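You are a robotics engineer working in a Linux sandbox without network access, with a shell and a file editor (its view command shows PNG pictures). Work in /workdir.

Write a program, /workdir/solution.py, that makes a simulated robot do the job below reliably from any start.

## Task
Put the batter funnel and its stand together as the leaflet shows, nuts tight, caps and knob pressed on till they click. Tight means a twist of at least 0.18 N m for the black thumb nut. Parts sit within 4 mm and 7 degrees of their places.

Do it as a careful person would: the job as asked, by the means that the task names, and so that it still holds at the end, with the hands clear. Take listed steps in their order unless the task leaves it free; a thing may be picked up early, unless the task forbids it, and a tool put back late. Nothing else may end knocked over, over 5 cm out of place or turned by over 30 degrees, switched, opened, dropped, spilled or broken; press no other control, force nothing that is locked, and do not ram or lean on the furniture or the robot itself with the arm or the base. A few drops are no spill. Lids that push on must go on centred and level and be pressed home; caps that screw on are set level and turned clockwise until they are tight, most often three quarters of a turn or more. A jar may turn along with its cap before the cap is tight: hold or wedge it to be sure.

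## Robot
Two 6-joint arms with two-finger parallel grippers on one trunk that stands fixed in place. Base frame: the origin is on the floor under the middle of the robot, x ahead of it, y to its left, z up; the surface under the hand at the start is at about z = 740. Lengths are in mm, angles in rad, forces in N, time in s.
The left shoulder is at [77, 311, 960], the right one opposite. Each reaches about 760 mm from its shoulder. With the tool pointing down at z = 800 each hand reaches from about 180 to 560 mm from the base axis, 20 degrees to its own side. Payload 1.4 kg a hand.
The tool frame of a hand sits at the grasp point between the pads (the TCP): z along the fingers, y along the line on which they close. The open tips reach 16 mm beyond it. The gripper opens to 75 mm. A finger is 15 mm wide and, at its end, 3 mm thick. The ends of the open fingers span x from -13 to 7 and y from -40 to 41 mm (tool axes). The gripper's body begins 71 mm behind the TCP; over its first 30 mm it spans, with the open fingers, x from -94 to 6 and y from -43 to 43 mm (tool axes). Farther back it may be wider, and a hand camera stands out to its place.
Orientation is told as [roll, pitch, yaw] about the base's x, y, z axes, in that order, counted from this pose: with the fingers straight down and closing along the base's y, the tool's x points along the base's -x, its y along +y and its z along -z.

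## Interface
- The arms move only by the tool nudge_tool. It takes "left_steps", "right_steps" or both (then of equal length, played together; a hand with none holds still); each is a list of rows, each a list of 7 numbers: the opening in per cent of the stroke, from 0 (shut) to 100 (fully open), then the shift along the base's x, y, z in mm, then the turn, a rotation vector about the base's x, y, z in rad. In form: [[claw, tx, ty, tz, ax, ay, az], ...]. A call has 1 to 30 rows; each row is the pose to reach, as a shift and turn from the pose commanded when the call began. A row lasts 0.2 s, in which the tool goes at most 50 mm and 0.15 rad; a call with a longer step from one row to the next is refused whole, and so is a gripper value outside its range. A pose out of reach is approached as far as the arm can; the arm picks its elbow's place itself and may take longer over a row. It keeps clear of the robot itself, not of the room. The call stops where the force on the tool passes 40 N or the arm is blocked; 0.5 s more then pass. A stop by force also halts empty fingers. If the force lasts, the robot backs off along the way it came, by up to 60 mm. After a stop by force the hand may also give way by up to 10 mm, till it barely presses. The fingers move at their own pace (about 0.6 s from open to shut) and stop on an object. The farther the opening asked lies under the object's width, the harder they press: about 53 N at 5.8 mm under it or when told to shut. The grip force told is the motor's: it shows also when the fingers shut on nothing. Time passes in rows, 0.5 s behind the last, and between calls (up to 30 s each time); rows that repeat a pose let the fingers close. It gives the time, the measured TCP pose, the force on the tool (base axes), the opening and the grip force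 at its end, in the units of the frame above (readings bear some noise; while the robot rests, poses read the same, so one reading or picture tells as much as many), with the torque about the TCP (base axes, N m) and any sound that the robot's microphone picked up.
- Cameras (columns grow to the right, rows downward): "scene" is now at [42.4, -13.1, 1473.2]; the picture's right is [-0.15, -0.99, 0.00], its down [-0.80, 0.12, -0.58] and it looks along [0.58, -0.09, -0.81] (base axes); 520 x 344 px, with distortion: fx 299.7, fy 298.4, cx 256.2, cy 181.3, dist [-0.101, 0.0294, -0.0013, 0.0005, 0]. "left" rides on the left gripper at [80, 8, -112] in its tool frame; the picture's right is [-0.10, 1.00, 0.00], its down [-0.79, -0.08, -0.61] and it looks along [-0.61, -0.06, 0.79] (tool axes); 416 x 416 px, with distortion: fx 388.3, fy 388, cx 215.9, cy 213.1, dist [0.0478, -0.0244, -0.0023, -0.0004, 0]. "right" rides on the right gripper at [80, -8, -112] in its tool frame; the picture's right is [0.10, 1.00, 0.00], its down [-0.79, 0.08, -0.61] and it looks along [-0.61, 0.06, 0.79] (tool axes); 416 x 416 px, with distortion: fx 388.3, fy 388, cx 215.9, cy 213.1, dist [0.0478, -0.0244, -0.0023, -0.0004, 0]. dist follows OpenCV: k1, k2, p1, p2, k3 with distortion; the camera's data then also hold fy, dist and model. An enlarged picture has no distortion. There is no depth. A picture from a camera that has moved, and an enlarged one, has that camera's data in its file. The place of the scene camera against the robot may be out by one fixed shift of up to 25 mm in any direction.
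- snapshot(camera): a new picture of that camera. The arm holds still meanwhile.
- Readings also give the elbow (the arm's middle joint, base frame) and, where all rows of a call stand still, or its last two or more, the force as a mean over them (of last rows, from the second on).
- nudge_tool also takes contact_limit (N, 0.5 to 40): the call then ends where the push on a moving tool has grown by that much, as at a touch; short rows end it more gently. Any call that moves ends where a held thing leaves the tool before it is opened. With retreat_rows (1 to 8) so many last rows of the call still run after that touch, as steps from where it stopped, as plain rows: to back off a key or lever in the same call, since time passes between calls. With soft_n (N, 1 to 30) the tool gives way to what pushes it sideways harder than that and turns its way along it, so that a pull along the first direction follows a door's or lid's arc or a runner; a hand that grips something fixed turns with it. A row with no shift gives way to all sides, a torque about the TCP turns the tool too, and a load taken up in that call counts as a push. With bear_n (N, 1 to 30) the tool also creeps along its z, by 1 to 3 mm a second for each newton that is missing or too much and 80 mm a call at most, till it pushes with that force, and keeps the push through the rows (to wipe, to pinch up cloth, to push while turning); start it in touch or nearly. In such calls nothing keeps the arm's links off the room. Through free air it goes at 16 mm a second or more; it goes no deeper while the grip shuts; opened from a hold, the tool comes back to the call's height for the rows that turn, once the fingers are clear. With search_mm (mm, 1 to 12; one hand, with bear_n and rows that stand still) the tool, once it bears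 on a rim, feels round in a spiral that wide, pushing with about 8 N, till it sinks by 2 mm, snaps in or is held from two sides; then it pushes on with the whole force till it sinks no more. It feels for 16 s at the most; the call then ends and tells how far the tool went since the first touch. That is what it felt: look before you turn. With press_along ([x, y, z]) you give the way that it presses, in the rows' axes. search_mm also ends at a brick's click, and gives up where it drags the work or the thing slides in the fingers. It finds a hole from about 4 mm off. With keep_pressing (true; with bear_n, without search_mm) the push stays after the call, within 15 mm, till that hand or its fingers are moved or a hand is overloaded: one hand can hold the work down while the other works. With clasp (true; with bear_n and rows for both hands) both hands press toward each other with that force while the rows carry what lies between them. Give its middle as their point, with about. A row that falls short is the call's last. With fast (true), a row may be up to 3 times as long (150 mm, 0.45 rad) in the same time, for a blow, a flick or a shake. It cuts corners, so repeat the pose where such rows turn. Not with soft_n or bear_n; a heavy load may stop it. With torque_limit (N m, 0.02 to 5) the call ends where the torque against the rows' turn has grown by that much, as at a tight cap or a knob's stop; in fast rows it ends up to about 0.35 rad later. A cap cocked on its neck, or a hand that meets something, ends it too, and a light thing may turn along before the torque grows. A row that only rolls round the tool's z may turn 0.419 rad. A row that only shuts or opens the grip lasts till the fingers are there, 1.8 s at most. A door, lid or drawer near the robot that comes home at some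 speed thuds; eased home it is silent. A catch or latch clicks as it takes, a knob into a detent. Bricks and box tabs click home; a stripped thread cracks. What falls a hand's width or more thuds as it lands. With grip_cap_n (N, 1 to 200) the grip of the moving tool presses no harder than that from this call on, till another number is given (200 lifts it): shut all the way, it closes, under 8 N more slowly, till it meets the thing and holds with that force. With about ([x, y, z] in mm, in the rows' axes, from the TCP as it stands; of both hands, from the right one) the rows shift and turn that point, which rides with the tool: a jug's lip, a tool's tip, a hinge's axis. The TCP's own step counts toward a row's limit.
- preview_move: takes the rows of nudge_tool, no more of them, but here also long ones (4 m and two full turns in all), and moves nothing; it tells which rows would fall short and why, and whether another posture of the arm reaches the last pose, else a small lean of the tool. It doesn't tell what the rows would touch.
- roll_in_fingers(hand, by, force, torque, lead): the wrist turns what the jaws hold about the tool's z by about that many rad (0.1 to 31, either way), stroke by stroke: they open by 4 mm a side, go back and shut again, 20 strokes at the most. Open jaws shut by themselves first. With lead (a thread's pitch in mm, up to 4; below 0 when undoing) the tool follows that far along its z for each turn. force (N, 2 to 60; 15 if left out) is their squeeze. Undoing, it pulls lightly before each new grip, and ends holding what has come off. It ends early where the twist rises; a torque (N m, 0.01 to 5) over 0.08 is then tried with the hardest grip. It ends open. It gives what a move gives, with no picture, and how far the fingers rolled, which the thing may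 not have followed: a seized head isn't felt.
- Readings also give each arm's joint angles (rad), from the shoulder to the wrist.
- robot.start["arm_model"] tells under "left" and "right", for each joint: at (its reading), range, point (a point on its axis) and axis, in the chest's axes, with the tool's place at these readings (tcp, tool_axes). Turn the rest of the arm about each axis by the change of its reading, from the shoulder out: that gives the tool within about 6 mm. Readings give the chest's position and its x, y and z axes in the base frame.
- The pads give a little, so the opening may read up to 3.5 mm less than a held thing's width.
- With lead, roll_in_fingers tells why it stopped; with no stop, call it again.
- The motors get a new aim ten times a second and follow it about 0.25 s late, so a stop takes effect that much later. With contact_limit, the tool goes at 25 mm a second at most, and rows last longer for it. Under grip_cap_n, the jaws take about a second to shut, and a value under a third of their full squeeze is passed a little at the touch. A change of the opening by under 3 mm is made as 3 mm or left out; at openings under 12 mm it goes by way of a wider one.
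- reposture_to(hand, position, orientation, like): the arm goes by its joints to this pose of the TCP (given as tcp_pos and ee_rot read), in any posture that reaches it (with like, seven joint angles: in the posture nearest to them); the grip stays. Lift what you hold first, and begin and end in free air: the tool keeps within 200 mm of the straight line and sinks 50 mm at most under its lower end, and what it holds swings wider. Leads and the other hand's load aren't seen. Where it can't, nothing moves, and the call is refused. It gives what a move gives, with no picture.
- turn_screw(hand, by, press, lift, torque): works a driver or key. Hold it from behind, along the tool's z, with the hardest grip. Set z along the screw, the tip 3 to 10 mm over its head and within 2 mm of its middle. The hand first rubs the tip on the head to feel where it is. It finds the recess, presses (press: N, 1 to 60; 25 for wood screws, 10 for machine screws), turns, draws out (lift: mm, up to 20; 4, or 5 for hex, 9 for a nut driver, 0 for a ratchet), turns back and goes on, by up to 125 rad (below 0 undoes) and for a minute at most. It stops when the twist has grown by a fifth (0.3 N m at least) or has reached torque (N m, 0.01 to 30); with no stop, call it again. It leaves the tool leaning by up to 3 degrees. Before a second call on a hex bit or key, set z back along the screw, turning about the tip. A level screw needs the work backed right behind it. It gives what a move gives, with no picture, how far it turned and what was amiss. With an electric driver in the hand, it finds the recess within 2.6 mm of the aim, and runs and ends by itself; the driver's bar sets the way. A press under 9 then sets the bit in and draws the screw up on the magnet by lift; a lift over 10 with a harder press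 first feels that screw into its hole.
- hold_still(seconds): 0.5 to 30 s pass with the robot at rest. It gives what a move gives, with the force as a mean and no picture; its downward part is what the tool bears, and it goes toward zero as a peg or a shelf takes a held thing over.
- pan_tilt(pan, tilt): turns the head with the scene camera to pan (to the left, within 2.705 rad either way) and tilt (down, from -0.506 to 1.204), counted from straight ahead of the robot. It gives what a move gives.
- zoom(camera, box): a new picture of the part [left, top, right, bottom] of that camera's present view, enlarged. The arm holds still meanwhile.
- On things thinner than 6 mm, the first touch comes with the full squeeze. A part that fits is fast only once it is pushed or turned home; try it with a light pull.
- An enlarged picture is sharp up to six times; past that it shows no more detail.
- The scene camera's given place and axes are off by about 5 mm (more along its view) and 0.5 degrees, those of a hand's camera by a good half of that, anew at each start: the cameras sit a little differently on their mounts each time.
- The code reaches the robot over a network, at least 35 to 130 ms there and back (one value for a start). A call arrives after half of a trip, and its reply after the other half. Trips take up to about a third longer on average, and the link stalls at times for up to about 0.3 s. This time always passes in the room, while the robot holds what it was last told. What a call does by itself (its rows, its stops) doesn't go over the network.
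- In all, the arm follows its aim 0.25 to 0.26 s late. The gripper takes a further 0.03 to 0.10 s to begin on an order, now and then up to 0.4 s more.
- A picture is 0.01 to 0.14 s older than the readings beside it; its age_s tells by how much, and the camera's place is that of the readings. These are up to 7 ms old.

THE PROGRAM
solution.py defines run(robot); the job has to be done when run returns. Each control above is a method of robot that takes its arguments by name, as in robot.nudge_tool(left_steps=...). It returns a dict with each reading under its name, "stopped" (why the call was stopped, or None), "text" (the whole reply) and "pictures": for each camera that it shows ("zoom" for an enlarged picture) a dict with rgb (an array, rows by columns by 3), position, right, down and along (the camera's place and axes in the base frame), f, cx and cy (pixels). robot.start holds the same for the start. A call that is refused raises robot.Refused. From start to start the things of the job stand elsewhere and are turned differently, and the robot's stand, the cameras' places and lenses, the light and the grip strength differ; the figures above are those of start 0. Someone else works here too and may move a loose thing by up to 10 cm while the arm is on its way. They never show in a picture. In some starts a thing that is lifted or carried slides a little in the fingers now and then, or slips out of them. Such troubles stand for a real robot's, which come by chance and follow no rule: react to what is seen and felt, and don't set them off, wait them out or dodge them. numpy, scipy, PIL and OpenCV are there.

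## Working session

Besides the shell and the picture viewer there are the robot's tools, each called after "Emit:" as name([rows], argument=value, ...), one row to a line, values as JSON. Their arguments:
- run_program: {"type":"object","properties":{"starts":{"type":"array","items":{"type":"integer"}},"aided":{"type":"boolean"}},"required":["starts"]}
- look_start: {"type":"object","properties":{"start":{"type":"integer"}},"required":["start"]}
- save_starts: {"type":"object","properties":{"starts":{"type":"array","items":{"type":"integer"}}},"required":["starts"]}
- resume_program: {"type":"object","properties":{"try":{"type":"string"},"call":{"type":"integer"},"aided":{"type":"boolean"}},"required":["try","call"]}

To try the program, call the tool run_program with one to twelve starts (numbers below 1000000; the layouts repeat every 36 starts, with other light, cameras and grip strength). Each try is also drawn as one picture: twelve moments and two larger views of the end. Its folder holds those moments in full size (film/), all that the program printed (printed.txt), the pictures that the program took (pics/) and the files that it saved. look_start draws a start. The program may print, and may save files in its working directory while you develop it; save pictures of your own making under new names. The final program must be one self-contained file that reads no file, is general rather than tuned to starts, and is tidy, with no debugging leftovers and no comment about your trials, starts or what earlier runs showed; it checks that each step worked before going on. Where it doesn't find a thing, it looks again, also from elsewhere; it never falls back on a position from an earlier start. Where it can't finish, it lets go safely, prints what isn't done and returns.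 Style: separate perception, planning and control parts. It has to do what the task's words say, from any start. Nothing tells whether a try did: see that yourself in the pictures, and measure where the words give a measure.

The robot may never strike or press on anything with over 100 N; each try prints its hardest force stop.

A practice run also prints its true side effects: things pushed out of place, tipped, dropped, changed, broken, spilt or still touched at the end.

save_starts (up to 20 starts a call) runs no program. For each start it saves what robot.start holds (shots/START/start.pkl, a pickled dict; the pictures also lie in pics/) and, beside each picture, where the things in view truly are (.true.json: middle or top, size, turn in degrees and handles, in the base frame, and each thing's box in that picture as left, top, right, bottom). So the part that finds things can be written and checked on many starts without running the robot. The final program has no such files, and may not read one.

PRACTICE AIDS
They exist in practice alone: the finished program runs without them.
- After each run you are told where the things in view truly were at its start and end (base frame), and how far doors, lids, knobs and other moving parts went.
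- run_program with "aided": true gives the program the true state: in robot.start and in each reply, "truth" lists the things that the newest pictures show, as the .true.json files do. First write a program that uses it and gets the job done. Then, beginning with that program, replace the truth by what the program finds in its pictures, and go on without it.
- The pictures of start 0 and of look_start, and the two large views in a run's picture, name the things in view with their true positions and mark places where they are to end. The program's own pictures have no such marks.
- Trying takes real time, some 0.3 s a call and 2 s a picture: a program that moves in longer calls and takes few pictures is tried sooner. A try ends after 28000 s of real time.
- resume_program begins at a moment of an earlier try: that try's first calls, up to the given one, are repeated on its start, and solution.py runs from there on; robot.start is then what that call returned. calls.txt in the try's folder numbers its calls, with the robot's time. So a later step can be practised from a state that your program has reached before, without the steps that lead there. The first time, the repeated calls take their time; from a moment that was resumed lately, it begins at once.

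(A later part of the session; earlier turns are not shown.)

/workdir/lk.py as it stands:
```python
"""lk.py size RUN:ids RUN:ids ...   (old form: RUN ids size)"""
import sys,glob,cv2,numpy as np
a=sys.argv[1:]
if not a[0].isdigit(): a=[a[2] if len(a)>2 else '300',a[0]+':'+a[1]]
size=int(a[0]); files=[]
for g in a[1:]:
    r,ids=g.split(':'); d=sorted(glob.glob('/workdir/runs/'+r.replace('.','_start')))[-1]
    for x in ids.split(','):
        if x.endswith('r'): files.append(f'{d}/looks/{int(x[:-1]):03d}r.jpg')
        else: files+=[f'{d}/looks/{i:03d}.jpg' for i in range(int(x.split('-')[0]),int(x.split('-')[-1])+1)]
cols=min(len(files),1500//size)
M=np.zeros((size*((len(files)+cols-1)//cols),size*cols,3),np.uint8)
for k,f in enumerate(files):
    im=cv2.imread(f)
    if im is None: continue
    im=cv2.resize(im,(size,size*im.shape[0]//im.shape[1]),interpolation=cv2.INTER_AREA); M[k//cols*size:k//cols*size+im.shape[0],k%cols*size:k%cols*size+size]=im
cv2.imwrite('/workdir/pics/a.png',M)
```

```bash
cd /workdir; sed -n '/===== left leg/,$p' runs/051_start30/log.txt | grep -v -E "CHECKPOINT|steer|head [0-9]" | cut -c1-175 | head -90
```

```text
[458 584s] ===== left leg
[465 584s] plan leg left 6.12 30.0 26 1 True [124.  383.4 828. ] 0.0
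[467 590s] ident 199 l leg OK [124.4 387.6 828.6] [leg 1 e0.98 c1.00 g0.64 m1.014]
[472 594s] look 200 l 0.98 s1.0 leg:0.98/181/0.8
[477 599s] grip 10.6 26.9
[479 600s] look 201 l 0.98 s0.3 leg:0.98/149/0.6
[480 600s] STOPPED stopped in row 6 (left hand): the held thing left the tool; the commanded pose is now the measured one
[480 603s] TROUBLE left leg stopped in row 6 (left hand): the held thing left the tool; the commanded pose is now the measured one
[505 615s] ident 221 head leg no [123.5 268.3 828.5] [leg 0 e0.10 c0.00 g0.82 m0.09611]
[506 615s] ident 222 head leg no [124.  385.7 828.9] [leg 1 e0.16 c0.00 g0.77 m0.1556]
[507 615s] ident 223 head leg no [125.9 266.  828.4] [leg 3 e0.10 c0.00 g0.82 m0.1039]
[508 615s] ident 224 head leg no [116.2 397.9 828.5] [leg 2 e0.44 c0.16 g0.83 m0.4449]
[524 615s] ident 225 head cap OK [ -9.2 132.5 758.8] [cap 0 e1.00 c0.98 g3.70 m1819] [cap 89 e0.78 c0.98 g3.43 m1559]
[525 615s] ident 226 head cap no [-168.1  -13.4  750.8] [cap 67 e0.26 c0.23 g1.27 m419.7] [cap 68 e0.32 c0.21 g1.25 m417.1]
[526 615s] ident 227 head leg no [130.7 529.  746.5] [leg 90 e0.42 c0.31 g0.85 m0.3993] [leg 90 e0.40 c0.00 g0.89 m0.3813]
[527 615s] ident 228 head leg no [234.7 403.1 745.3] [leg 91 e0.19 c0.00 g0.71 m0.1856]
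[528 615s] ident 229 head leg no [-128.6  -20.9  772.3] [leg 91 e0.73 c0.20 g1.00 m0.702] [leg 91 e0.71 c0.40 g1.00 m0.681]
[529 615s] ident 230 head leg no
[533 643s] ident 231 l leg no
[534 643s] ident 232 l leg no
[535 643s] ident 233 l leg OK [-115.9 -182.6  763.6] [leg 92 e0.56 c0.34 g0.98 m0.5394] [leg 89 e0.08 c0.00 g0.75 m0.07264]
[535 643s] plan leg left 6.12 30.0 26 1 True [124.2 326.  827.9] 0.0
[537 651s] ident 234 l leg OK [125.4 329.  828. ] [leg 1 e0.89 c0.82 g0.65 m0.9285]
[542 655s] look 235 l 0.82 s4.9 leg:0.82/182/1.9
[548 660s] grip 10.8 27.5
[550 661s] look 236 l 0.72 s0.2 leg:0.72/155/0.2
[551 661s] STOPPED stopped in row 5 (left hand): the held thing left the tool; the commanded pose is now the measured one
[551 664s] TROUBLE left leg stopped in row 5 (left hand): the held thing left the tool; the commanded pose is now the measured one
[575 671s] ident 256 head leg no [123.2 269.5 828.6] [leg 1 e0.08 c0.05 g0.81 m0.08094]
[576 671s] ident 257 head leg no [122.8 327.  828.4] [leg 1 e0.10 c0.00 g0.78 m0.09649]
[577 671s] ident 258 head leg no [124.8 384.2 828.9] [leg 1 e0.25 c0.13 g0.77 m0.2505]
[578 671s] ident 259 head leg no [120.3 267.4 828.3] [leg 3 e0.10 c0.00 g0.81 m0.1013]
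[579 671s] ident 260 head leg no [118.7 314.3 827.8] [leg 5 e0.22 c0.00 g0.93 m0.2175]
[580 671s] ident 261 head leg no [116.6 398.3 828.7] [leg 1 e0.42 c0.05 g0.82 m0.4172]
[596 671s] ident 262 head knob OK [-130.3  209.2  765. ] [nob 89 e0.90 c0.96 g1.79 m1767]
[597 671s] ident 263 head leg no [125.2 509.5 748.9] [leg 92 e0.44 c0.00 g0.84 m0.421] [leg 91 e0.41 c0.19 g0.88 m0.3945]
[598 671s] ident 264 head leg no [208.5 410.1 745.5] [leg 91 e0.12 c0.00 g0.83 m0.1127]
[599 671s] ident 265 head leg no [124.2 509.8 749.8] [leg 90 e0.39 c0.00 g0.86 m0.3754] [leg 90 e0.38 c0.41 g0.83 m0.3675]
[600 671s] ident 266 head leg no [117.5 102.2 758.3] [leg 93 e0.62 c0.00 g0.68 m0.598]
[604 698s] ident 267 l leg OK [141.9 158.7 758.1] [leg 88 e0.80 c0.25 g0.92 m0.7718] [leg 90 e0.73 c0.50 g0.66 m0.6969]
[605 698s] ident 268 l leg no [149.7  25.9 758.6] [leg 91 e0.48 c0.00 g0.99 m0.457]
[607 706s] ident 269 l leg OK [139.8 159.4 756.6] [leg 88 e0.51 c0.15 g0.97 m0.529]
[609 712s] ident 270 l leg OK [-119.  -193.7  754.9] [leg 91 e0.51 c0.25 g0.97 m0.528]
[616 712s] TROUBLE left leg no hand can bring it to its place
[625 720s] ident 285 l leg OK [140.8 162.  760.5] [leg 90 e0.49 c0.19 g0.97 m0.5081]
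[627 725s] ident 286 l leg OK [-118.9 -193.5  755.8] [leg 91 e0.47 c0.25 g0.97 m0.49]
[634 725s] plan leg left 10.52 18.0 18 0.6 True [140.7 161.8 760.2] 90.0
[636 732s] ident 294 l leg no [141.2 161.8 759.1] [leg 89 e0.41 c0.00 g0.55 m0.4262]
[636 732s] TROUBLE left leg it isn't where it was seen
[657 737s] ident 314 head leg no [123.2 268.1 828.6] [leg 0 e0.10 c0.00 g0.82 m0.09629]
[658 737s] ident 315 head leg no [123.1 326.5 828.6] [leg 1 e0.09 c0.00 g0.78 m0.08879]
[659 737s] ident 316 head leg no [124.9 384.2 829. ] [leg 1 e0.26 c0.07 g0.77 m0.2554]
[660 737s] ident 317 head leg no [113.6 267.8 827.7] [leg 7 e0.17 c0.00 g0.94 m0.17]
[661 737s] ident 318 head leg no [112.7 325.1 828. ] [leg 5 e0.19 c0.00 g0.91 m0.1938]
[662 737s] ident 319 head leg no [118.  399.5 828.9] [leg 0 e0.44 c0.00 g0.82 m0.4389]
[678 737s] ident 320 head leg no [129.4 527.7 748.5] [leg 91 e0.46 c0.00 g0.88 m0.4455] [leg 90 e0.45 c0.00 g0.89 m0.4323]
[679 737s] ident 321 head leg no [208.8 411.3 745.3] [leg 91 e0.17 c0.05 g0.84 m0.1643]
[680 737s] ident 322 head leg no [122.6 115.8 758.8] [leg 93 e0.62 c0.00 g0.77 m0.5913]
[681 737s] ident 323 head leg no [-128.4  -21.8  771.5] [leg 93 e0.72 c0.20 g1.00 m0.6947] [leg 91 e0.69 c0.35 g1.00 m0.663]
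[685 762s] ident 324 l leg no [-112.3  -41.   770.8] [leg 90 e0.47 c0.00 g0.87 m0.4496] [leg 90 e0.20 c0.15 g0.85 m0.1888]
[686 762s] ident 325 l leg no [ -4.2 -33.3 773.6] [leg 92 e0.18 c0.00 g0.61 m0.1756]
[687 762s] ident 326 l leg no [-22.9 -95.3 776.2] [leg 90 e0.45 c0.00 g0.74 m0.4341] [leg 89 e0.45 c0.04 g0.62 m0.4292]
[688 762s] ident 327 l leg no
[691 766s] ident 328 l leg OK [141.9 160.8 758.3] [leg 90 e0.79 c0.50 g0.56 m0.755] [leg 90 e0.50 c0.17 g0.96 m0.4755]
[692 766s] ident 329 l leg no [151.3 -13.5 758.4] [leg 87 e0.52 c0.00 g0.80 m0.4991] [leg 90 e0.45 c0.00 g0.98 m0.4366]
[694 775s] ident 330 l leg OK [139.8 159.5 760.1] [leg 90 e0.53 c0.19 g0.97 m0.5509]
[696 780s] ident 331 l leg OK [-118.9 -193.5  757.3] [leg 92 e0.48 c0.19 g0.97 m0.4991]
[703 780s] plan leg left 11.46 15.0 18 0.6 True [139.9 159.4 760. ] 90.0
[706 790s] ident 339 l leg OK [145.  159.9 759.1] [leg 91 e0.66 c0.33 g0.48 m0.6899]
[717 801s] ident 347 l leg OK [145.1 157.8 758.8] [leg 91 e0.73 c0.67 g0.96 m0.7578]
[719 806s] ident 348 l leg OK [-118.9 -193.8  757.9] [leg 93 e0.46 c0.19 g0.98 m0.4748]
[726 806s] TROUBLE left leg no hand can bring it to its place
[735 815s] ident 363 l leg OK [145.7 154.8 760. ] [leg 91 e0.48 c0.37 g0.97 m0.4995]
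[737 821s] ident 364 l leg no [-119.1 -194.4  757.2] [leg 93 e0.44 c0.21 g0.93 m0.4557]
[758 827s] ident 384 head leg no [122.7 269.  828.6] [leg 1 e0.09 c0.00 g0.81 m0.08969]
[759 827s] ident 385 head leg no [123.8 326.8 828.9] [leg 1 e0.07 c0.00 g0.79 m0.07486]
[760 827s] ident 386 head leg no [124.5 384.8 829.1] [leg 1 e0.22 c0.05 g0.77 m0.2187]
[761 827s] ident 387 head leg no [120.5 262.4 828.4] [leg 5 e0.14 c0.00 g0.82 m0.1429]
[762 827s] ident 388 head leg no [121.9 327.2 828.7] [leg 2 e0.12 c0.00 g0.78 m0.1174]
[763 827s] ident 389 head leg no [117.3 398.8 828.9] [leg 0 e0.45 c0.05 g0.82 m0.4513]
[779 827s] ident 390 head leg no [136.1 522.7 748.2] [leg 89 e0.42 c0.22 g0.85 m0.4019] [leg 91 e0.40 c0.20 g0.85 m0.3793]
[780 827s] ident 391 head leg no [209.3 408.2 745.1] [leg 92 e0.15 c0.06 g0.84 m0.1406]
[781 827s] ident 392 head leg OK [-128.5  -36.4  771.9] [leg 89 e0.75 c0.33 g1.00 m0.7244] [leg 91 e0.70 c0.57 g1.00 m0.6678]
[781 827s] plan leg left 8.22 35.0 26 1 True [-128.5  -36.4  771.9] 89.0
[783 850s] ident 393 l leg OK [-127.   -36.5  770.6] [leg 88 e0.56 c0.27 g0.56 m0.5813]
[785 852s] look 394 l 0.39 s3.5 leg:0.39/146/2.8
[791 858s] grip 0.0 0.5
[794 862s] TROUBLE left leg the fingers missed it
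[801 862s] plan leg left 8.16 34.0 26 1 True [-122.7  -36.9  770.6] 87.0
[803 864s] ident 402 l leg OK [-124.3  -36.2  768.1] [leg 87 e0.59 c0.14 g0.54 m0.6181]
```

```bash
cd /workdir; python3 lk.py 370 051.30:201,233,267,269,294,328,347,266 && cp pics/a.png pics/b.png; python3 lk.py 490 051.30:227,229,322,392,393,270; sed -n '150,266p' src/b_shapes.py
```

```text
    @property
    def large(self):
        return self.size > 80

    @cached_property
    def symmetries(self):
        count = self.turns or 24
        spins = pose(turning(EZ, np.arange(count) * 2 * np.pi / count))
        flip = pose(turning(EX, np.pi), self.shape.high[2] * EZ)
        return np.concatenate([spins, spins @ flip]) if self.flips else spins

    def aligned(self, T, like):
        """Of the poses that look the same as T, the one whose axes lie nearest to those of another pose."""
        options = T @ self.symmetries
        T = options[(options[:, :3, :3] * like[:3, :3]).sum((1, 2)).argmax()]
        return T if self.turns else pose(swing(like[:3, 2], T[:3, 2]) @ like[:3, :3], T[:3, 3])

    def orientations(self, tilt, step, spins=(-0.6, 0.0, 0.6)):
        """The axes of the poses with this tilt, about a step apart, and rolled by the spins where that shows."""
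        level = abs(np.sin(tilt)) < 0.01
        if level and not self.turns:
            return turning(EY, [tilt])
        whole = 2 * np.pi / (self.turns if level else 1 + self.flips)
        headings = turning(EZ, np.linspace(0, whole, int(whole / step) + 1, endpoint=False))
        rolled = turning(EZ, [0.0] if level or not self.turns else spins)
        return (headings[:, None] @ turning(EY, tilt) @ rolled).reshape(-1, 3, 3)

    def centred(self, R, middle):
        return pose(R, middle - R @ self.shape.middle)

    def half_height(self, R):
        return -((self.shape.skin - self.shape.middle) @ R[2]).min()


def across(width, *heights):
    return [((0, 0, z), 0.0, width) for z in heights]


def along_wall(radius, z, width, degrees):
    return [((radius * np.cos(a), radius * np.sin(a), z), a + side * np.pi / 2, width)
            for a in np.radians(degrees) for side in (1, -1)]


LYING, UPSIDE_DOWN = np.pi / 2, np.pi
NOZZLE_RESTS = [Rest(0, 0.55), Rest(LYING), Rest(1.97, 0.2), Rest(UPSIDE_DOWN)]
CAP_RESTS = [Rest(0, 0.5), Rest(LYING, 0.37), Rest(UPSIDE_DOWN)]
RING_HOLDS = along_wall(64, 3.5, 12, [side * a for side in (1, -1) for a in (25, 45, 65, 112, 160)] + [180])
KINDS = {kind.name: kind for kind in [
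    Kind("wide nozzle", WIDE_NOZZLE, "yellow", across(22, 4, 8), NOZZLE_RESTS),
    Kind("narrow nozzle", NARROW_NOZZLE, "blue", across(22, 4, 8), NOZZLE_RESTS),
    Kind("drip cup", CUP, "red", across(55, 15), [Rest(0, 0.55), Rest(LYING, 0.2), Rest(UPSIDE_DOWN)], squeeze=15.0),
    Kind("leg", LEG, "steel", across(12, 115, 90), [Rest(LYING, 0.02)], homes=[(*xy, BOARD_Z) for xy in LEG_HOLDERS]),
    Kind("carrier ring", RING, "red", RING_HOLDS, [Rest(0, 0.02)], turns=1, squeeze=50.0, homes=[(*RING_REST, BOARD_Z + 10)]),
    Kind("cap", CAP, "black", across(18, 4, 8), CAP_RESTS, squeeze=50.0),
    Kind("funnel", FUNNEL, "steel", along_wall(54.7, 120, 3, range(-60, 61, 15)), [Rest(0, 0.02), Rest(1.08, 0.02)],
         turns=2, squeeze=50.0, homes=[(*FUNNEL_HOLDER, BOARD_Z)]),
    Kind("valve rod", ROD, "steel", across(7, 147), [Rest(LYING, 0.02)], homes=[(*ROD_HOLDER, BOARD_Z)]),
    Kind("spring", SPRING, "coiled", across(13.8, 17), [Rest(0, 0.2), Rest(LYING, 0.4)], flips=True, squeeze=15.0),
    Kind("bridge", BRIDGE, "black", [((0, y, 22), np.pi / 2, 26) for y in (-45, -22, 0, 22)], [Rest(0, 0.02)],
         turns=2, squeeze=50.0),
    Kind("thumb nut", NUT, "black", across(25, 8, 11), [Rest(0, 0.37), Rest(LYING, 0.2), Rest(UPSIDE_DOWN)], squeeze=50.0,
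         insert=7.5),
    Kind("knob", KNOB, "red", across(26, 7, 14), CAP_RESTS, squeeze=50.0),
]}


@dataclass(eq=False)
class Place:
    """Where a part belongs, in the frame of what carries it.

    The part first engages at the height entry above its place, with its point tip; clear is the height at which it
    can be brought in from the side, and stop the one at which it comes to rest before it is pressed or screwed home.
    The guides are the places of other parts that it has to meet. Sway is its play (shift, turn) once it is fitted.
    """

    name: str
    kind: str
    carrier: str
    at: tuple
    entry: float
    finish: str = "rest"
    clear: float = 0.0
    tip: tuple = (0.0, 0.0, 0.0)
    guides: tuple = ()
    lever: float = 12.0
    pitch: float = 0.45
    stop: float = 0.0
    sway: tuple = (0.2, 0.004)

    def __post_init__(self):
        self.clear = max(self.clear, self.entry + 14)


LEGS = ("far leg", "left leg", "right leg")
BRIDGE_Z = RING_THICKNESS + EAR_THICKNESS
PLACES = [
    Place("wide nozzle", "wide nozzle", "plate", (*PEGS[1], 0), 15),
    Place("narrow nozzle", "narrow nozzle", "plate", (*PEGS[0], 0), 15),
    Place("drip cup", "drip cup", "plate", (0, 0, 0), 4.2, clear=32, lever=25),
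    *[Place(name, "leg", "plate", (x, y, 0), 24, lever=30, pitch=0.6, sway=(0.1, 0.012))
      for name, (x, y) in zip(LEGS, SOCKETS)],
    Place("carrier ring", "carrier ring", "plate", (0, 0, SHOULDER), 16, guides=LEGS, lever=70,
          sway=((1.8, 1.8, 0.3), (0.004, 0.004, 0.025))),
    *[Place("cap on the " + name, "cap", "carrier ring", (x, y, RING_THICKNESS), 16 - RING_THICKNESS, "click",
            pitch=0.3, stop=2) for name, (x, y) in zip(LEGS, SOCKETS)],
    Place("funnel", "funnel", "carrier ring", (0, 0, RING_THICKNESS - EAR_Z), STUD_TOP - RING_THICKNESS, clear=125,
          tip=(0, 0, EAR_Z), lever=70),
    Place("valve rod", "valve rod", "funnel", (0, 0, 2), 24, clear=140, lever=30, pitch=0.6, sway=(0.3, 0.012)),
    Place("spring", "spring", "valve rod", (0, 0, COLLAR_TOP), 161 - COLLAR_TOP, pitch=0.7),
    Place("bridge", "bridge", "carrier ring", (0, 0, BRIDGE_Z), STUD_TOP - BRIDGE_Z, guides=("valve rod", "funnel"),
          lever=70),
    *[Place(side + " thumb nut", "thumb nut", "carrier ring", (x, y, BRIDGE_Z + BRIDGE_TOP),
            STUD_TOP - BRIDGE_Z - BRIDGE_TOP, "screw", guides=("bridge",), stop=6)
      for side, (x, y) in zip(("left", "right"), STUDS)],
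    Place("knob", "knob", "valve rod", (0, 0, 149.4), 11.6, "click", guides=("bridge",), stop=2),
]
```

View /workdir/pics/b.png

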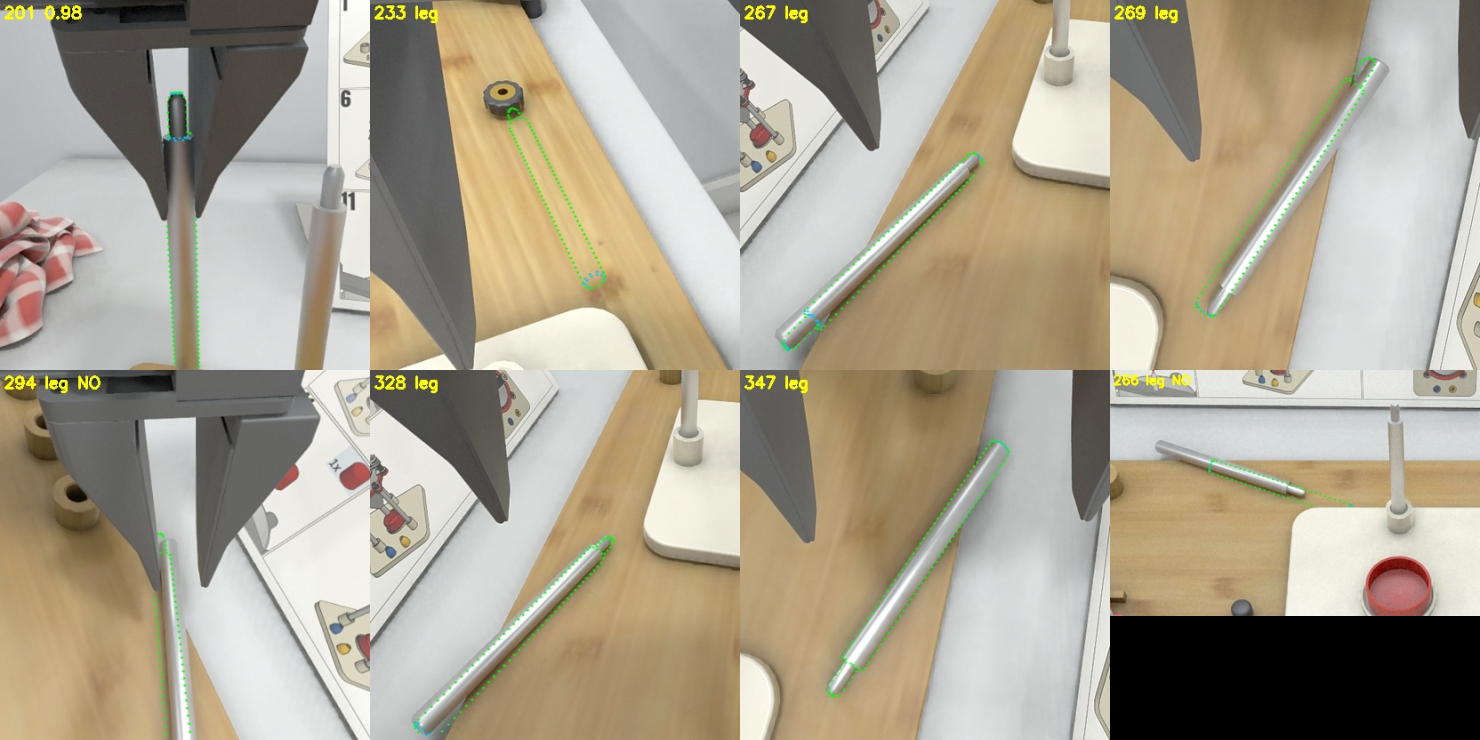

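View /workdir/pics/a.png

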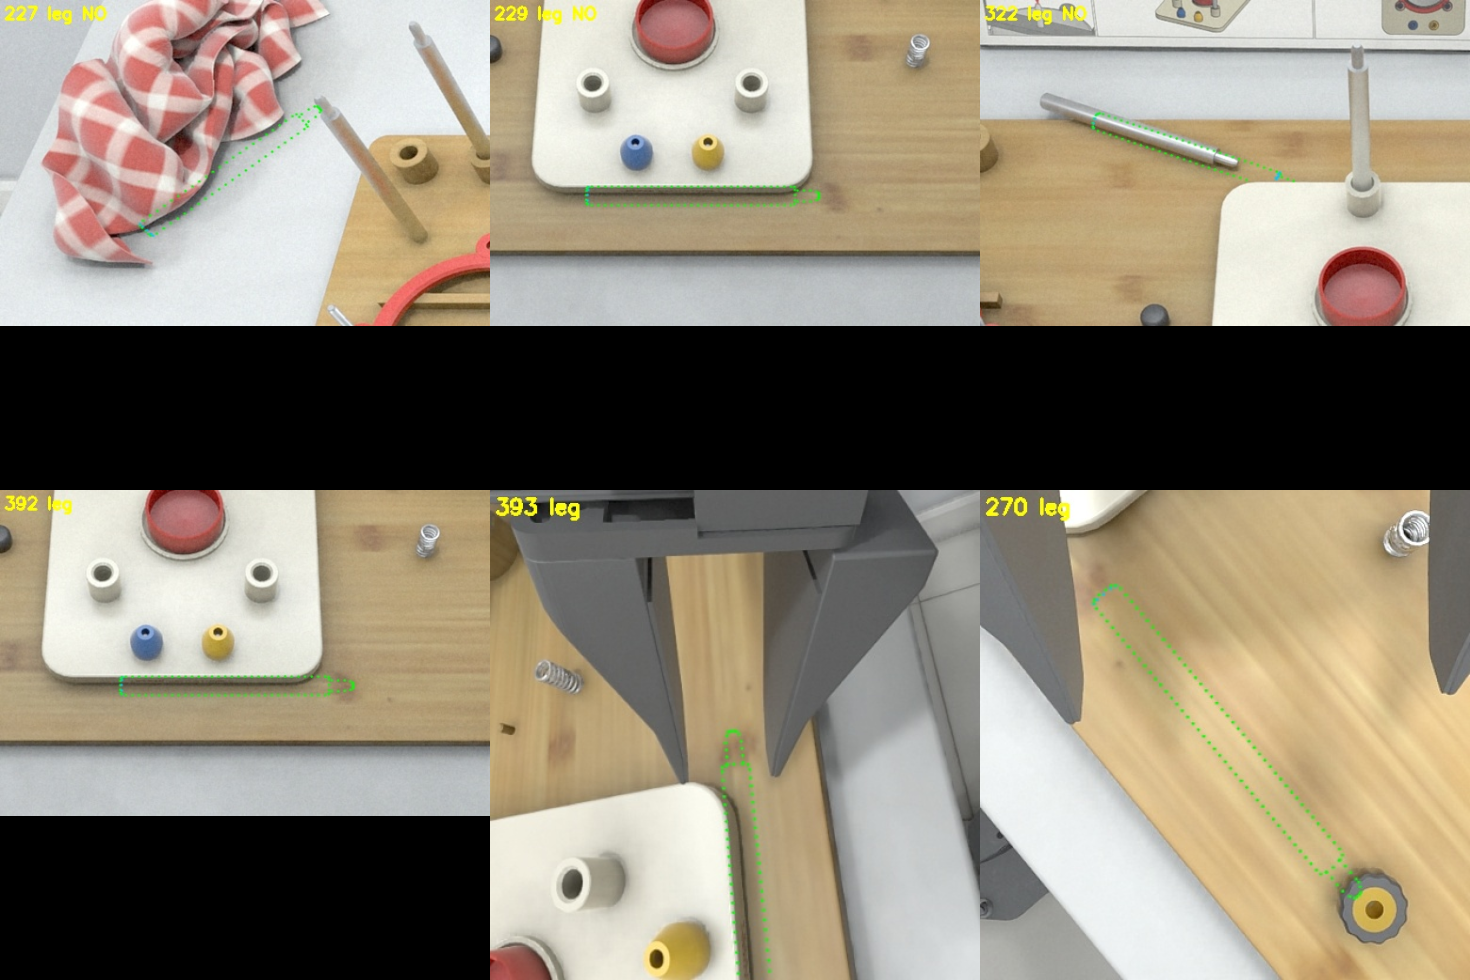

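```bash
cd /workdir; sed -n '/===== drip cup/,/===== far leg/p' runs/051_start55/log.txt | grep -E "plan|TROUBLE|entered|down|grip|verify|set down|ident.* [lr] " | cut -c1-120 | awk 'NR<40 || /plan|TROUBLE|verify|set down/'; echo; sed -n '/===== cap on the right/,/===== funnel/p' runs/051_start63/log.txt | grep -E "plan|TROUBLE|entered|grip|verify|set down|ident.* [lr] " | cut -c1-160;  echo; sed -n '/===== spring/,/===== bridge/p' runs/051_start65/log.txt | grep -E "plan|TROUBLE|entered|down|grip|verify|set down|ident.* [lr] " | cut -c1-160
```

```text
[184 222s] plan drip cup left 7.41 19.0 69.0 1 True [100.2 157.9 762.9] 2.0
[186 228s] ident 100 l drip cup OK [100.  158.1 762.8] [cup 1 e0.95 c0.95 g2.82 m3.756e+04] [cup 180 e0.89 c0.95 g2.06 m
[197 239s] grip 54.2 13.6
[218 262s] entered [-0.1  1.6  3.   0. ]
[229 271s] entered [ 1.8 -0.3  3.3  0. ]
[241 280s] entered [ 2.5 -0.2  2.8  0. ]
[253 289s] entered [1.6 0.6 2.9 0. ]
[262 296s] entered [-0.6 -1.9  3.7  0. ]
[274 306s] entered [0.1 1.6 1.2 0. ]
[277 307s] down [0.2 0.4 3.  0. ] [2.8, -5.9, 4.7]
[280 308s] down [0.4 0.5 3.  0. ] [-1.1, 1.5, 3.3]
[283 309s] down [0.3 0.4 2.9 0. ] [-4.4, 5.6, 4.8]
[292 316s] entered [-2.9 -0.8  2.8  0. ]
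[304 325s] entered [0.5 0.8 3.6 0. ]
[315 334s] entered [ 2.5 -5.1  4.   0. ]
[316 335s] TROUBLE drip cup it doesn't go in
[333 348s] entered [-1.1 -0.9  3.8  0. ]
[345 356s] entered [-2.1 -0.   3.2  0. ]
[352 361s] entered [-0.3  0.4  1.1  0. ]
[355 362s] down [0.4 0.1 3.1 0. ] [-4.7, 5.3, 3.5]
[358 364s] down [0.9 0.2 3.  0. ] [-0.7, 1.2, 5.9]
[361 365s] down [0.8 0.2 3.1 0. ] [-2.2, 4.3, 6.9]
[371 373s] entered [-0.7 -1.8  2.6  0. ]
[383 382s] entered [-3.3 -1.3  1.8  0. ]
[386 383s] down [-1.2 -0.3  3.1  0. ] [-4.2, 3.6, 3.3]
[389 384s] down [-3.3 -3.   4.9  0.1] [3.0, -2.8, 8.5]
[392 386s] down [-1.3 -0.4  4.1  0. ] [1.5, -2.7, 4.7]
[404 396s] entered [ 0.3 -1.9  3.4  0. ]
[416 405s] entered [ 0.3 -1.2  3.2  0. ]
[428 414s] entered [0.1 2.1 2.9 0. ]
[440 423s] entered [ 0.4 -1.6  4.7  0. ]
[441 424s] TROUBLE drip cup it doesn't go in
[442 427s] set down drip cup [-100.   180.   762.9] 0.0 0
[459 434s] plan drip cup right 7.39 20.0 69.0 1 True [-100.   180.   762.9] 0.0
[462 444s] ident 173 r drip cup OK [-98.4 178.3 763.7] [cup 0 e0.88 c0.95 g1.97 m3.532e+04] [cup 179 e0.70 c0.94 g1.50 m
[468 451s] TROUBLE drip cup it has gone from between the fingers
[477 451s] plan drip cup right 7.39 20.0 69.0 1 True [-98.5 178.3 763.6] 0.0
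[479 454s] ident 184 r drip cup no [-113.7  201.2  763.2] [cup 179 e0.24 c0.70 g1.38 m1.007e+04] [cup 90 e0.34 c0.37 g1.
[479 454s] TROUBLE drip cup it isn't where it was seen
[519 460s] plan drip cup right 7.41 19.0 69.0 1 True [-120.3  199.7  762.9] 3.0
[628 558s] TROUBLE drip cup it doesn't go in
[728 629s] TROUBLE drip cup it doesn't go in
[729 632s] set down drip cup [   0.  -140.   762.9] 0.0 0
[747 640s] plan drip cup right 7.39 17.0 69.0 1 True [   0.3 -140.2  763.1] 3.0
[779 668s] verify drip cup [ 0.   0.6 -0.7  0. ]

[477 530s] plan cap left 16.96 40.0 32.0 1 True [171.1 163.2 746.9] 1.0
[481 539s] ident 221 l cap OK [168.7 165.7 748.6] [cap 89 e0.91 c0.90 g3.61 m4100] [cap 51 e0.65 c0.95 g2.58 m3666]
[486 539s] plan cap left 24.47 39.0 32.0 1 False [167.9 163.2 748.4] 89.0
[488 545s] ident 227 l cap OK [168.3 167.1 750.6] [cap 60 e0.81 c0.94 g2.76 m4416] [cap 87 e0.92 c0.89 g3.83 m4395]
[493 545s] plan cap left 26.22 40.0 32.0 1 False [169.2 163.1 749. ] 60.0
[495 551s] ident 233 l cap OK [167.9 163.7 748.7] [cap 91 e1.00 c0.94 g1.37 m3575] [cap 89 e0.77 c0.94 g1.39 m3543]
[500 551s] plan cap left 24.3 41.0 32.0 1 False [168.  163.7 748.8] 91.0
[503 559s] ident 239 l cap OK [169.8 164.2 749.2] [cap 87 e0.82 c0.82 g3.70 m4058] [cap 90 e0.49 c0.89 g3.65 m3305]
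[514 572s] grip 16.6 53.9
[517 580s] set down cap [-100.  -180.   760.9] 90.0 1
[529 587s] plan cap right 14.34 30.0 32.0 1 True [-100.  -180.   760.9] 90.0
[533 602s] ident 248 r cap OK [ -97.2 -180.2  761.2] [cap 90 e0.84 c0.91 g3.14 m4424] [cap 92 e0.81 c0.91 g2.76 m3836]
[538 602s] plan cap right 13.51 0.0 32.0 1 True [ -97.3 -180.3  761. ] 90.0
[540 610s] ident 254 r cap OK [ -98.4 -180.7  762.5] [cap 85 e0.89 c0.91 g3.47 m4762] [cap 90 e0.76 c0.90 g3.25 m3751]
[549 618s] grip 16.4 54.2
[568 643s] entered [-0.1 -0.4  2.7  0. ]

[874 940s] plan spring right 7.19 40.0 27.8 1 True [-143.2 -103.5  764.9] 0.0
[877 947s] ident 399 r spring OK [-142.9 -104.2  765.1] [ing 1 e0.52 c0.95 g2.12 m6533] [ing 90 e0.55 c0.78 g1.65 m5061]
[890 960s] grip 12.8 12.7
[905 974s] entered [ 0.4  0.6 60.4  0. ]
[913 981s] entered [-0.3  1.  61.5  0. ]
[925 990s] entered [ 1.8  2.5 58.8  0. ]
[928 993s] down [4.7 1.7 6.3 0. ] [0.0, 0.3, 1.2]
[931 994s] down [3.3 0.5 6.3 0.1] [2.5, 3.8, 1.2]
[934 996s] down [ 25.7  15.1 -11.5   0.2] [2.3, 3.0, 1.7]
[939 1000s] verify spring [ 28.7  20.7 -13.8   0. ]
[939 1000s] TROUBLE spring it doesn't sit right
[948 1020s] verify spring [-1.1  0.3  0.5  0. ]
```

```bash
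cd /workdir; sed -n '/^\[197 /,/^\[283 /p' runs/051_start55/log.txt | cut -c1-150 | head -50; sed -n '/^\[747 /,/^\[779 /p' runs/051_start55/log.txt | cut -c1-150; sed -n 20,75p src/b_shapes.py
```

```text
[197 239s] grip 54.2 13.6
[199 240s] look 102 l 0.82 s0.7 drip cup:0.82/425/1.3
[204 253s] look 103 r 0.85 s1.2 PLATE:0.85/576/0.6
[205 253s] look 104 l 0.79 s1.7 drip cup:0.79/377/0.5 PLATE:0.79/334/1.1
[206 253s] jolt 0.62 0.88
[206 253s] look 105 r 0.68 s1.9 drip cup:0.88/195/1.7 PLATE:0.62/653/0.3
[210 257s] steer left [ -0.4   0.3   0.2 -11.2   7.3 -10.8] 2
[211 257s] look 106 l 0.76 s1.6 drip cup:0.78/405/0.8 PLATE:0.75/324/0.2
[212 257s] look 107 r 0.71 s1.9 drip cup:0.83/217/0.3 PLATE:0.66/509/0.2
[217 261s] steer left [  0.3  -1.1   0.3 -13.9  11.6  -7.4] 4
[218 262s] entered [-0.1  1.6  3.   0. ]
[221 265s] steer left [-0.3 -0.1 -0.2  8.7  8.6 -6.7] 2
[222 265s] look 108 l 0.77 s2.7 drip cup:0.79/404/0.1 PLATE:0.75/313/1.4
[223 265s] look 109 r 0.77 s1.6 drip cup:0.81/220/0.4 PLATE:0.75/518/0.1
[228 269s] steer left [-0.1  3.8 -3.4 24.5 21.5  4.1] 4
[229 271s] entered [ 1.8 -0.3  3.3  0. ]
[233 274s] steer left [-0.6  1.  -3.8 -0.7  4.5 -3.5] 2
[234 274s] look 110 l 0.75 s1.6 drip cup:0.75/397/0.1 PLATE:0.75/328/0.7
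[235 274s] look 111 r 0.74 s1.7 drip cup:0.86/213/0.1 PLATE:0.69/527/0.1
[240 278s] steer left [-0.3 -0.5 -0.4  6.6 20.1  4. ] 4
[241 280s] entered [ 2.5 -0.2  2.8  0. ]
[245 283s] steer left [ 0.7 -2.5  1.1  0.   5.5 -3.5] 2
[246 283s] look 112 l 0.77 s1.3 drip cup:0.78/415/0.2 PLATE:0.76/298/0.5
[247 283s] look 113 r 0.79 s1.3 drip cup:0.84/219/0.3 PLATE:0.77/523/0.1
[252 288s] steer left [ 0.5 -0.5  0.5 12.3 26.5  1.9] 4
[253 289s] entered [1.6 0.6 2.9 0. ]
[254 290s] steer left [ 0.6 -0.2  0.8 -1.8  1.3  0. ] 0
[255 290s] look 114 l 0.78 s1.6 drip cup:0.78/411/0.1 PLATE:0.79/303/0.7
[256 290s] look 115 r 0.77 s1.0 drip cup:0.68/219/0.1 PLATE:0.80/515/0.0
[261 295s] steer left [-0.6  0.1 -1.  -9.  -1.   4.4] 4
[262 296s] entered [-0.6 -1.9  3.7  0. ]
[266 299s] steer left [-1.9  2.2 -2.5 15.1  5.3  2.4] 2
[267 299s] look 116 l 0.75 s3.9 drip cup:0.77/390/0.1 PLATE:0.72/324/2.1
[268 299s] jolt 0.56 0.85
[268 299s] look 117 r 0.83 s0.6 drip cup:0.85/222/1.5 PLATE:0.82/516/0.1
[273 304s] steer left [-1.2  2.7 -5.3 13.6  4.4 -7.2] 4
[274 306s] entered [0.1 1.6 1.2 0. ]
[276 307s] look 118 l 0.77 s3.7 drip cup:0.79/427/1.5 PLATE:0.75/304/1.3
[277 307s] look 119 r 0.79 s1.2 drip cup:0.82/225/0.1 PLATE:0.78/491/0.1
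[277 307s] down [0.2 0.4 3.  0. ] [2.8, -5.9, 4.7]
[279 308s] look 120 l 0.78 s3.1 drip cup:0.80/422/0.2 PLATE:0.74/297/1.3
[280 308s] look 121 r 0.79 s1.8 drip cup:0.82/227/0.2 PLATE:0.78/491/0.1
[280 308s] down [0.4 0.5 3.  0. ] [-1.1, 1.5, 3.3]
[282 309s] look 122 l 0.76 s1.2 drip cup:0.79/421/0.1 PLATE:0.73/292/0.1
[283 309s] look 123 r 0.81 s1.6 drip cup:0.83/227/0.4 PLATE:0.80/490/0.1
[747 640s] look 263 head 0.82 s0.1 bridge:0.82/331/0.2
[747 640s] plan drip cup right 7.39 17.0 69.0 1 True [   0.3 -140.2  763.1] 3.0
[749 644s] ident 264 r drip cup OK [   0.7 -138.4  762.6] [cup 1 e0.87 c0.92 g2.38 m3.445e+04] [cup 179 e0.97 c0.92 g1.73 m2.937e+04]
[752 648s] steer right [-0.6  0.6  0.9 -8.1  5.6  1.1] 2
[753 648s] look 265 r 0.86 s2.6 drip cup:0.86/471/1.1
[753 648s] steer right [-0.2 -0.8  1.4 -6.7  5.5  2.4] 0
[754 649s] steer right [ 0.3  0.3 -2.1  8.   1.3  1.8] 0
[755 651s] grip 53.5 13.5
[757 652s] look 266 r 0.84 s0.2 drip cup:0.84/425/0.4
[760 656s] look 267 l 0.79 s1.6 PLATE:0.79/555/1.0
[761 656s] look 268 r 0.83 s2.8 drip cup:0.85/374/0.3 PLATE:0.81/325/1.4
[762 656s] look 269 l 0.63 s2.4 drip cup:0.71/237/1.1 PLATE:0.61/676/0.1
[763 657s] steer right [-0.1  0.   0.1  7.5 -6.1  0. ] 0
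[764 657s] look 270 r 0.82 s3.1 drip cup:0.81/400/0.2 PLATE:0.83/395/1.2
[765 657s] jolt 0.7 0.83
[765 657s] look 271 l 0.72 s1.6 drip cup:0.83/265/1.0 PLATE:0.66/518/0.1
[770 662s] steer right [ -0.3  -1.   -0.4  -3.9   1.6 -11.3] 4
[771 663s] entered [ 0.3 -1.1 -0.1  0. ]
[773 664s] look 272 r 0.79 s2.6 drip cup:0.78/369/0.9 PLATE:0.80/387/0.9
[774 664s] look 273 l 0.69 s2.0 drip cup:0.73/216/0.2 PLATE:0.68/464/0.1
[774 664s] down [-0.2  1.4 -0.4  0. ] [-5.6, -3.5, 3.3]
[778 668s] look 274 r 0.60 s2.4 drip cup:0.85/434/2.4 PLATE:0.38/491/0.3
[779 668s] jolt 0.54 0.75
    """Points of a profile on an arc about (r, z), between two angles in degrees."""
    return [(r + radius * np.cos(a), z + radius * np.sin(a)) for a in np.radians(np.linspace(start, end, count))]


def dome(radius, height, fillet):
    return bend(radius - fillet, height - fillet, fillet, 0, 90) + [(0, height)]


def lathed(profile):
    return Shape([(0, 0, profile)])


def nozzle(tip, bore):
    return lathed([(bore, 1.2), (bore + 1.2, 0), (11, 0), (11, 10.5), (tip, 22.5), (bore, 22.5), (bore, 1.2)])


PLATE = Shape([(x, y, [(11.5, 0), (11.5, 24), (7.75, 24), (6.25, 22.5), (6.25, 0)]) for x, y in SOCKETS]
              + [(x, y, [(0, 0), (2.55, 0), (2.55, 13), (1.5, 15), (0, 15)]) for x, y in PEGS]
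              + [(0, 0, [(31.5, 0), (31.5, 4.2), (28.6, 4.2), (28.6, 0)])],
              [prism(rounded_box(-119.6, 94.7, -94.6, 94.6, 21.6), -10.4, 0)])
SOCKETS_AND_PEGS = Shape(PLATE.lathes[:5])
LEG = lathed([(0, 0), (5, 0), (6, 1), (6, SHOULDER), (3.5, SHOULDER), (3.5, 148.9), (2, 152), (0, 152)])
CUP = lathed([(0, 0), *bend(24.3, 3, 3, -90, 0), (27.3, 21.7), (24.9, 21.7), *bend(22.9, 4.4, 2, 0, -90), (0, 2.4)])
NARROW_NOZZLE, WIDE_NOZZLE = nozzle(5.5, 2.9), nozzle(6.0, 3.3)
CAP = lathed([(0, 11), (3.6, 11), (3.6, 0.8), (4.4, 0), (8.9, 0)] + dome(8.9, 13.7, 3.6))
KNOB = lathed([(0, 12), (3.6, 12), (3.6, 1.3), (4.9, 0), (12, 0), (13, 1)] + dome(13, 22, 4))
NUT = lathed([(3.2, 1), (4.2, 0), (7.3, 0), (7.3, 4.8), (12.7, 4.8), (12.7, 12.9), (11.6, 14), (7.55, 14), (7.5, 13.95),
              (3.2, 13.95), (3.2, 1)])
SPRING = lathed(tube(5.5, 6.9, 0, 26))
ROD = lathed([(0, 0), (5.2, 0), (5.2, 25.4), (10.65, 30.8), (3.5, 36.8), (3.5, 94), (8, 94), (8, COLLAR_TOP),
              (3.5, COLLAR_TOP), (3.5, 155.8), (1.8, 161), (0, 161)])
RING = Shape([(0, 0, [(58.3, 0), (70.1, 0), (70.1, 6.25), (60.4, 6.25), (58.3, 4.3), (58.3, 0)])]
             + [(x, y, tube(4.0, 11.4, 0, RING_THICKNESS)) for x, y in SOCKETS]
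             + [(x, y, [(0, 0), (11.4, 0), (11.4, RING_THICKNESS), (2.85, RING_THICKNESS), (2.85, STUD_TOP - 1.5),
                        (2, STUD_TOP), (0, STUD_TOP)]) for x, y in STUDS])
BEAD = bend(55, 125, 0.95, -50, 230, 9)
FUNNEL = Shape([(0, 0, [(5.7, 0), (6.9, 0), (6.9, 24.5), (55, 88), (55, 123.5), *BEAD, (54.5, 123.5), (54.5, 88.3),
                        (5.7, 25), (5.7, 0)])]
               + [(x, y, tube(3.7, 10, EAR_Z, EAR_Z + EAR_THICKNESS)) for x, y in STUDS],
               [box(-7.5, 7.5, side * 54.7, side * 69.5, EAR_Z + 0.1, EAR_Z + EAR_THICKNESS + 0.1) for side in (1, -1)])
BRIDGE = Shape([(x, y, [(3.3, 20), (3.3, 0), (7.6, 0), (7.6, 20)]) for x, y in STUDS]
               + [(x, y, [(3.6, 25), (3.6, 26.05), (0, 26.05)]) for x, y in [(0, 0), *STUDS]],
               [prism(rounded_box(-13, 13, -88.3, 88.3, 11), 19.2, BRIDGE_TOP)])

BOARD = Shape(hulls=[prism(rounded_box(-160, 160, -430, 430, 12), TABLE_Z, BOARD_Z)])
HOLDERS = Shape([(x, y, tube(7.1, 13.9, BOARD_Z, BOARD_Z + 21.5)) for x, y in LEG_HOLDERS]
                + [(*ROD_HOLDER, tube(6, 13, BOARD_Z, BOARD_Z + 19.6)),
                   (*FUNNEL_HOLDER, tube(8.9, 24, BOARD_Z, BOARD_Z + 22.7))],
                [box(RING_REST[0] + x - 3.8, RING_REST[0] + x + 3.8, RING_REST[1] - 74, RING_REST[1] + 74,
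                     BOARD_Z, BOARD_Z + 10) for x in (-38, 33.5)])
TABLE = Shape(hulls=[box(TABLE_EDGE, 500, -720, 720, TABLE_Z - 40, TABLE_Z)])
TOWEL = Shape(hulls=[box(25, 340, 490, 690, TABLE_Z, TABLE_Z + 50)])
LEAFLET = Shape(hulls=[box(200, 400, -260, 300, TABLE_Z, TABLE_Z + 1) + box(280, 400, -260, 300, 1060, 1061)])
LOW_CLUTTER, TALL_CLUTTER = (Shape(hulls=[box(TABLE_EDGE, 500, -720, 720, TABLE_Z - 40, BOARD_Z + height)]) for height in (22, 125))
DECK = box(-200, 168, -428, 428, 796, 864)
PLATFORM, TRUNK = Shape(hulls=[DECK]), Shape([(60, y, [(0, 858), (56, 858), (56, 1015), (0, 1015)]) for y in (300, -300)], [DECK])
```

```bash
cd /workdir; python3 lk.py 490 051.55:120,121,272,273,173,174; sed -n '/^\[462 /,/^\[479 /p;/^\[519 /,/^\[570 /p' runs/051_start55/log.txt | grep -v " head " | cut -c1-150
```

```text
[462 444s] ident 173 r drip cup OK [-98.4 178.3 763.7] [cup 0 e0.88 c0.95 g1.97 m3.532e+04] [cup 179 e0.70 c0.94 g1.50 m2.596e+04]
[466 449s] steer right [ 0.2 -0.7  1.  -7.  14.1  4.4] 3
[467 449s] look 174 r 0.19 s2.0 drip cup:0.19/557/0.9
[468 451s] CHECKPOINT t real 1013 cpu 114
[468 451s] TROUBLE drip cup it has gone from between the fingers
[477 451s] plan drip cup right 7.39 20.0 69.0 1 True [-98.5 178.3 763.6] 0.0
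[479 454s] ident 184 r drip cup no [-113.7  201.2  763.2] [cup 179 e0.24 c0.70 g1.38 m1.007e+04] [cup 90 e0.34 c0.37 g1.00 m7159]
[519 460s] plan drip cup right 7.41 19.0 69.0 1 True [-120.3  199.7  762.9] 3.0
[521 471s] ident 209 r drip cup OK [-121.1  199.7  764. ] [cup 1 e0.87 c0.95 g2.24 m3.732e+04] [cup 179 e0.66 c0.94 g2.22 m2.831e+04]
[523 475s] steer right [-0.2 -0.7  0.4  4.8 -3.6 -5.2] 1
[524 475s] look 210 r 0.86 s1.3 drip cup:0.86/557/0.5
[524 475s] steer right [-0.1 -0.4  0.7  5.  -4.8 -5.5] 0
[527 478s] steer right [ 0.3  1.1  4.3 -1.1  8.2 10.2] 1
[528 479s] grip 53.8 12.7
[530 480s] look 211 r 0.80 s0.4 drip cup:0.80/485/0.8
[534 490s] look 212 l 0.80 s1.5 PLATE:0.80/575/1.1
[535 490s] look 213 r 0.79 s1.8 drip cup:0.85/350/0.3 PLATE:0.72/279/1.1
[536 490s] look 214 l 0.69 s2.0 drip cup:0.72/209/0.7 PLATE:0.68/703/0.3
[540 493s] steer right [ 0.1 -0.   2.3 -1.9 -0.7 -6.4] 2
[541 493s] look 215 r 0.82 s1.5 drip cup:0.82/399/0.1 PLATE:0.82/390/0.6
[542 493s] look 216 l 0.69 s1.6 drip cup:0.79/227/0.2 PLATE:0.64/500/0.2
[542 493s] steer right [ 0.4  0.1 -0.3 -4.9 -0.9  0. ] 0
[543 495s] entered [-0.8  0.2  4.4  0. ]
[547 498s] steer right [-0.7  0.1  1.  -0.4 -0.2 11.9] 2
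[548 498s] look 217 r 0.82 s0.9 drip cup:0.82/400/0.0 PLATE:0.82/388/0.3
[549 498s] look 218 l 0.73 s1.0 drip cup:0.77/223/0.1 PLATE:0.71/515/0.1
[554 503s] steer right [ -0.6   0.6   0.4  -1.7 -14.8  -2.9] 4
[555 504s] entered [-0.1  0.7  4.1  0. ]
[558 506s] steer right [ 0.4  0.   1.2 -3.8 -3.3 -0.8] 2
[559 506s] look 219 r 0.84 s1.2 drip cup:0.83/405/0.0 PLATE:0.84/390/0.5
[560 506s] look 220 l 0.75 s0.7 drip cup:0.78/223/0.1 PLATE:0.73/508/0.1
[565 511s] steer right [ -0.1  -0.1  -1.3 -19.8  17.5  -3.2] 4
[566 512s] entered [-0.4 -0.2  4.1  0. ]
[570 515s] steer right [ 1.5  1.1  0.9 -3.2 -7.2  1.1] 2
```

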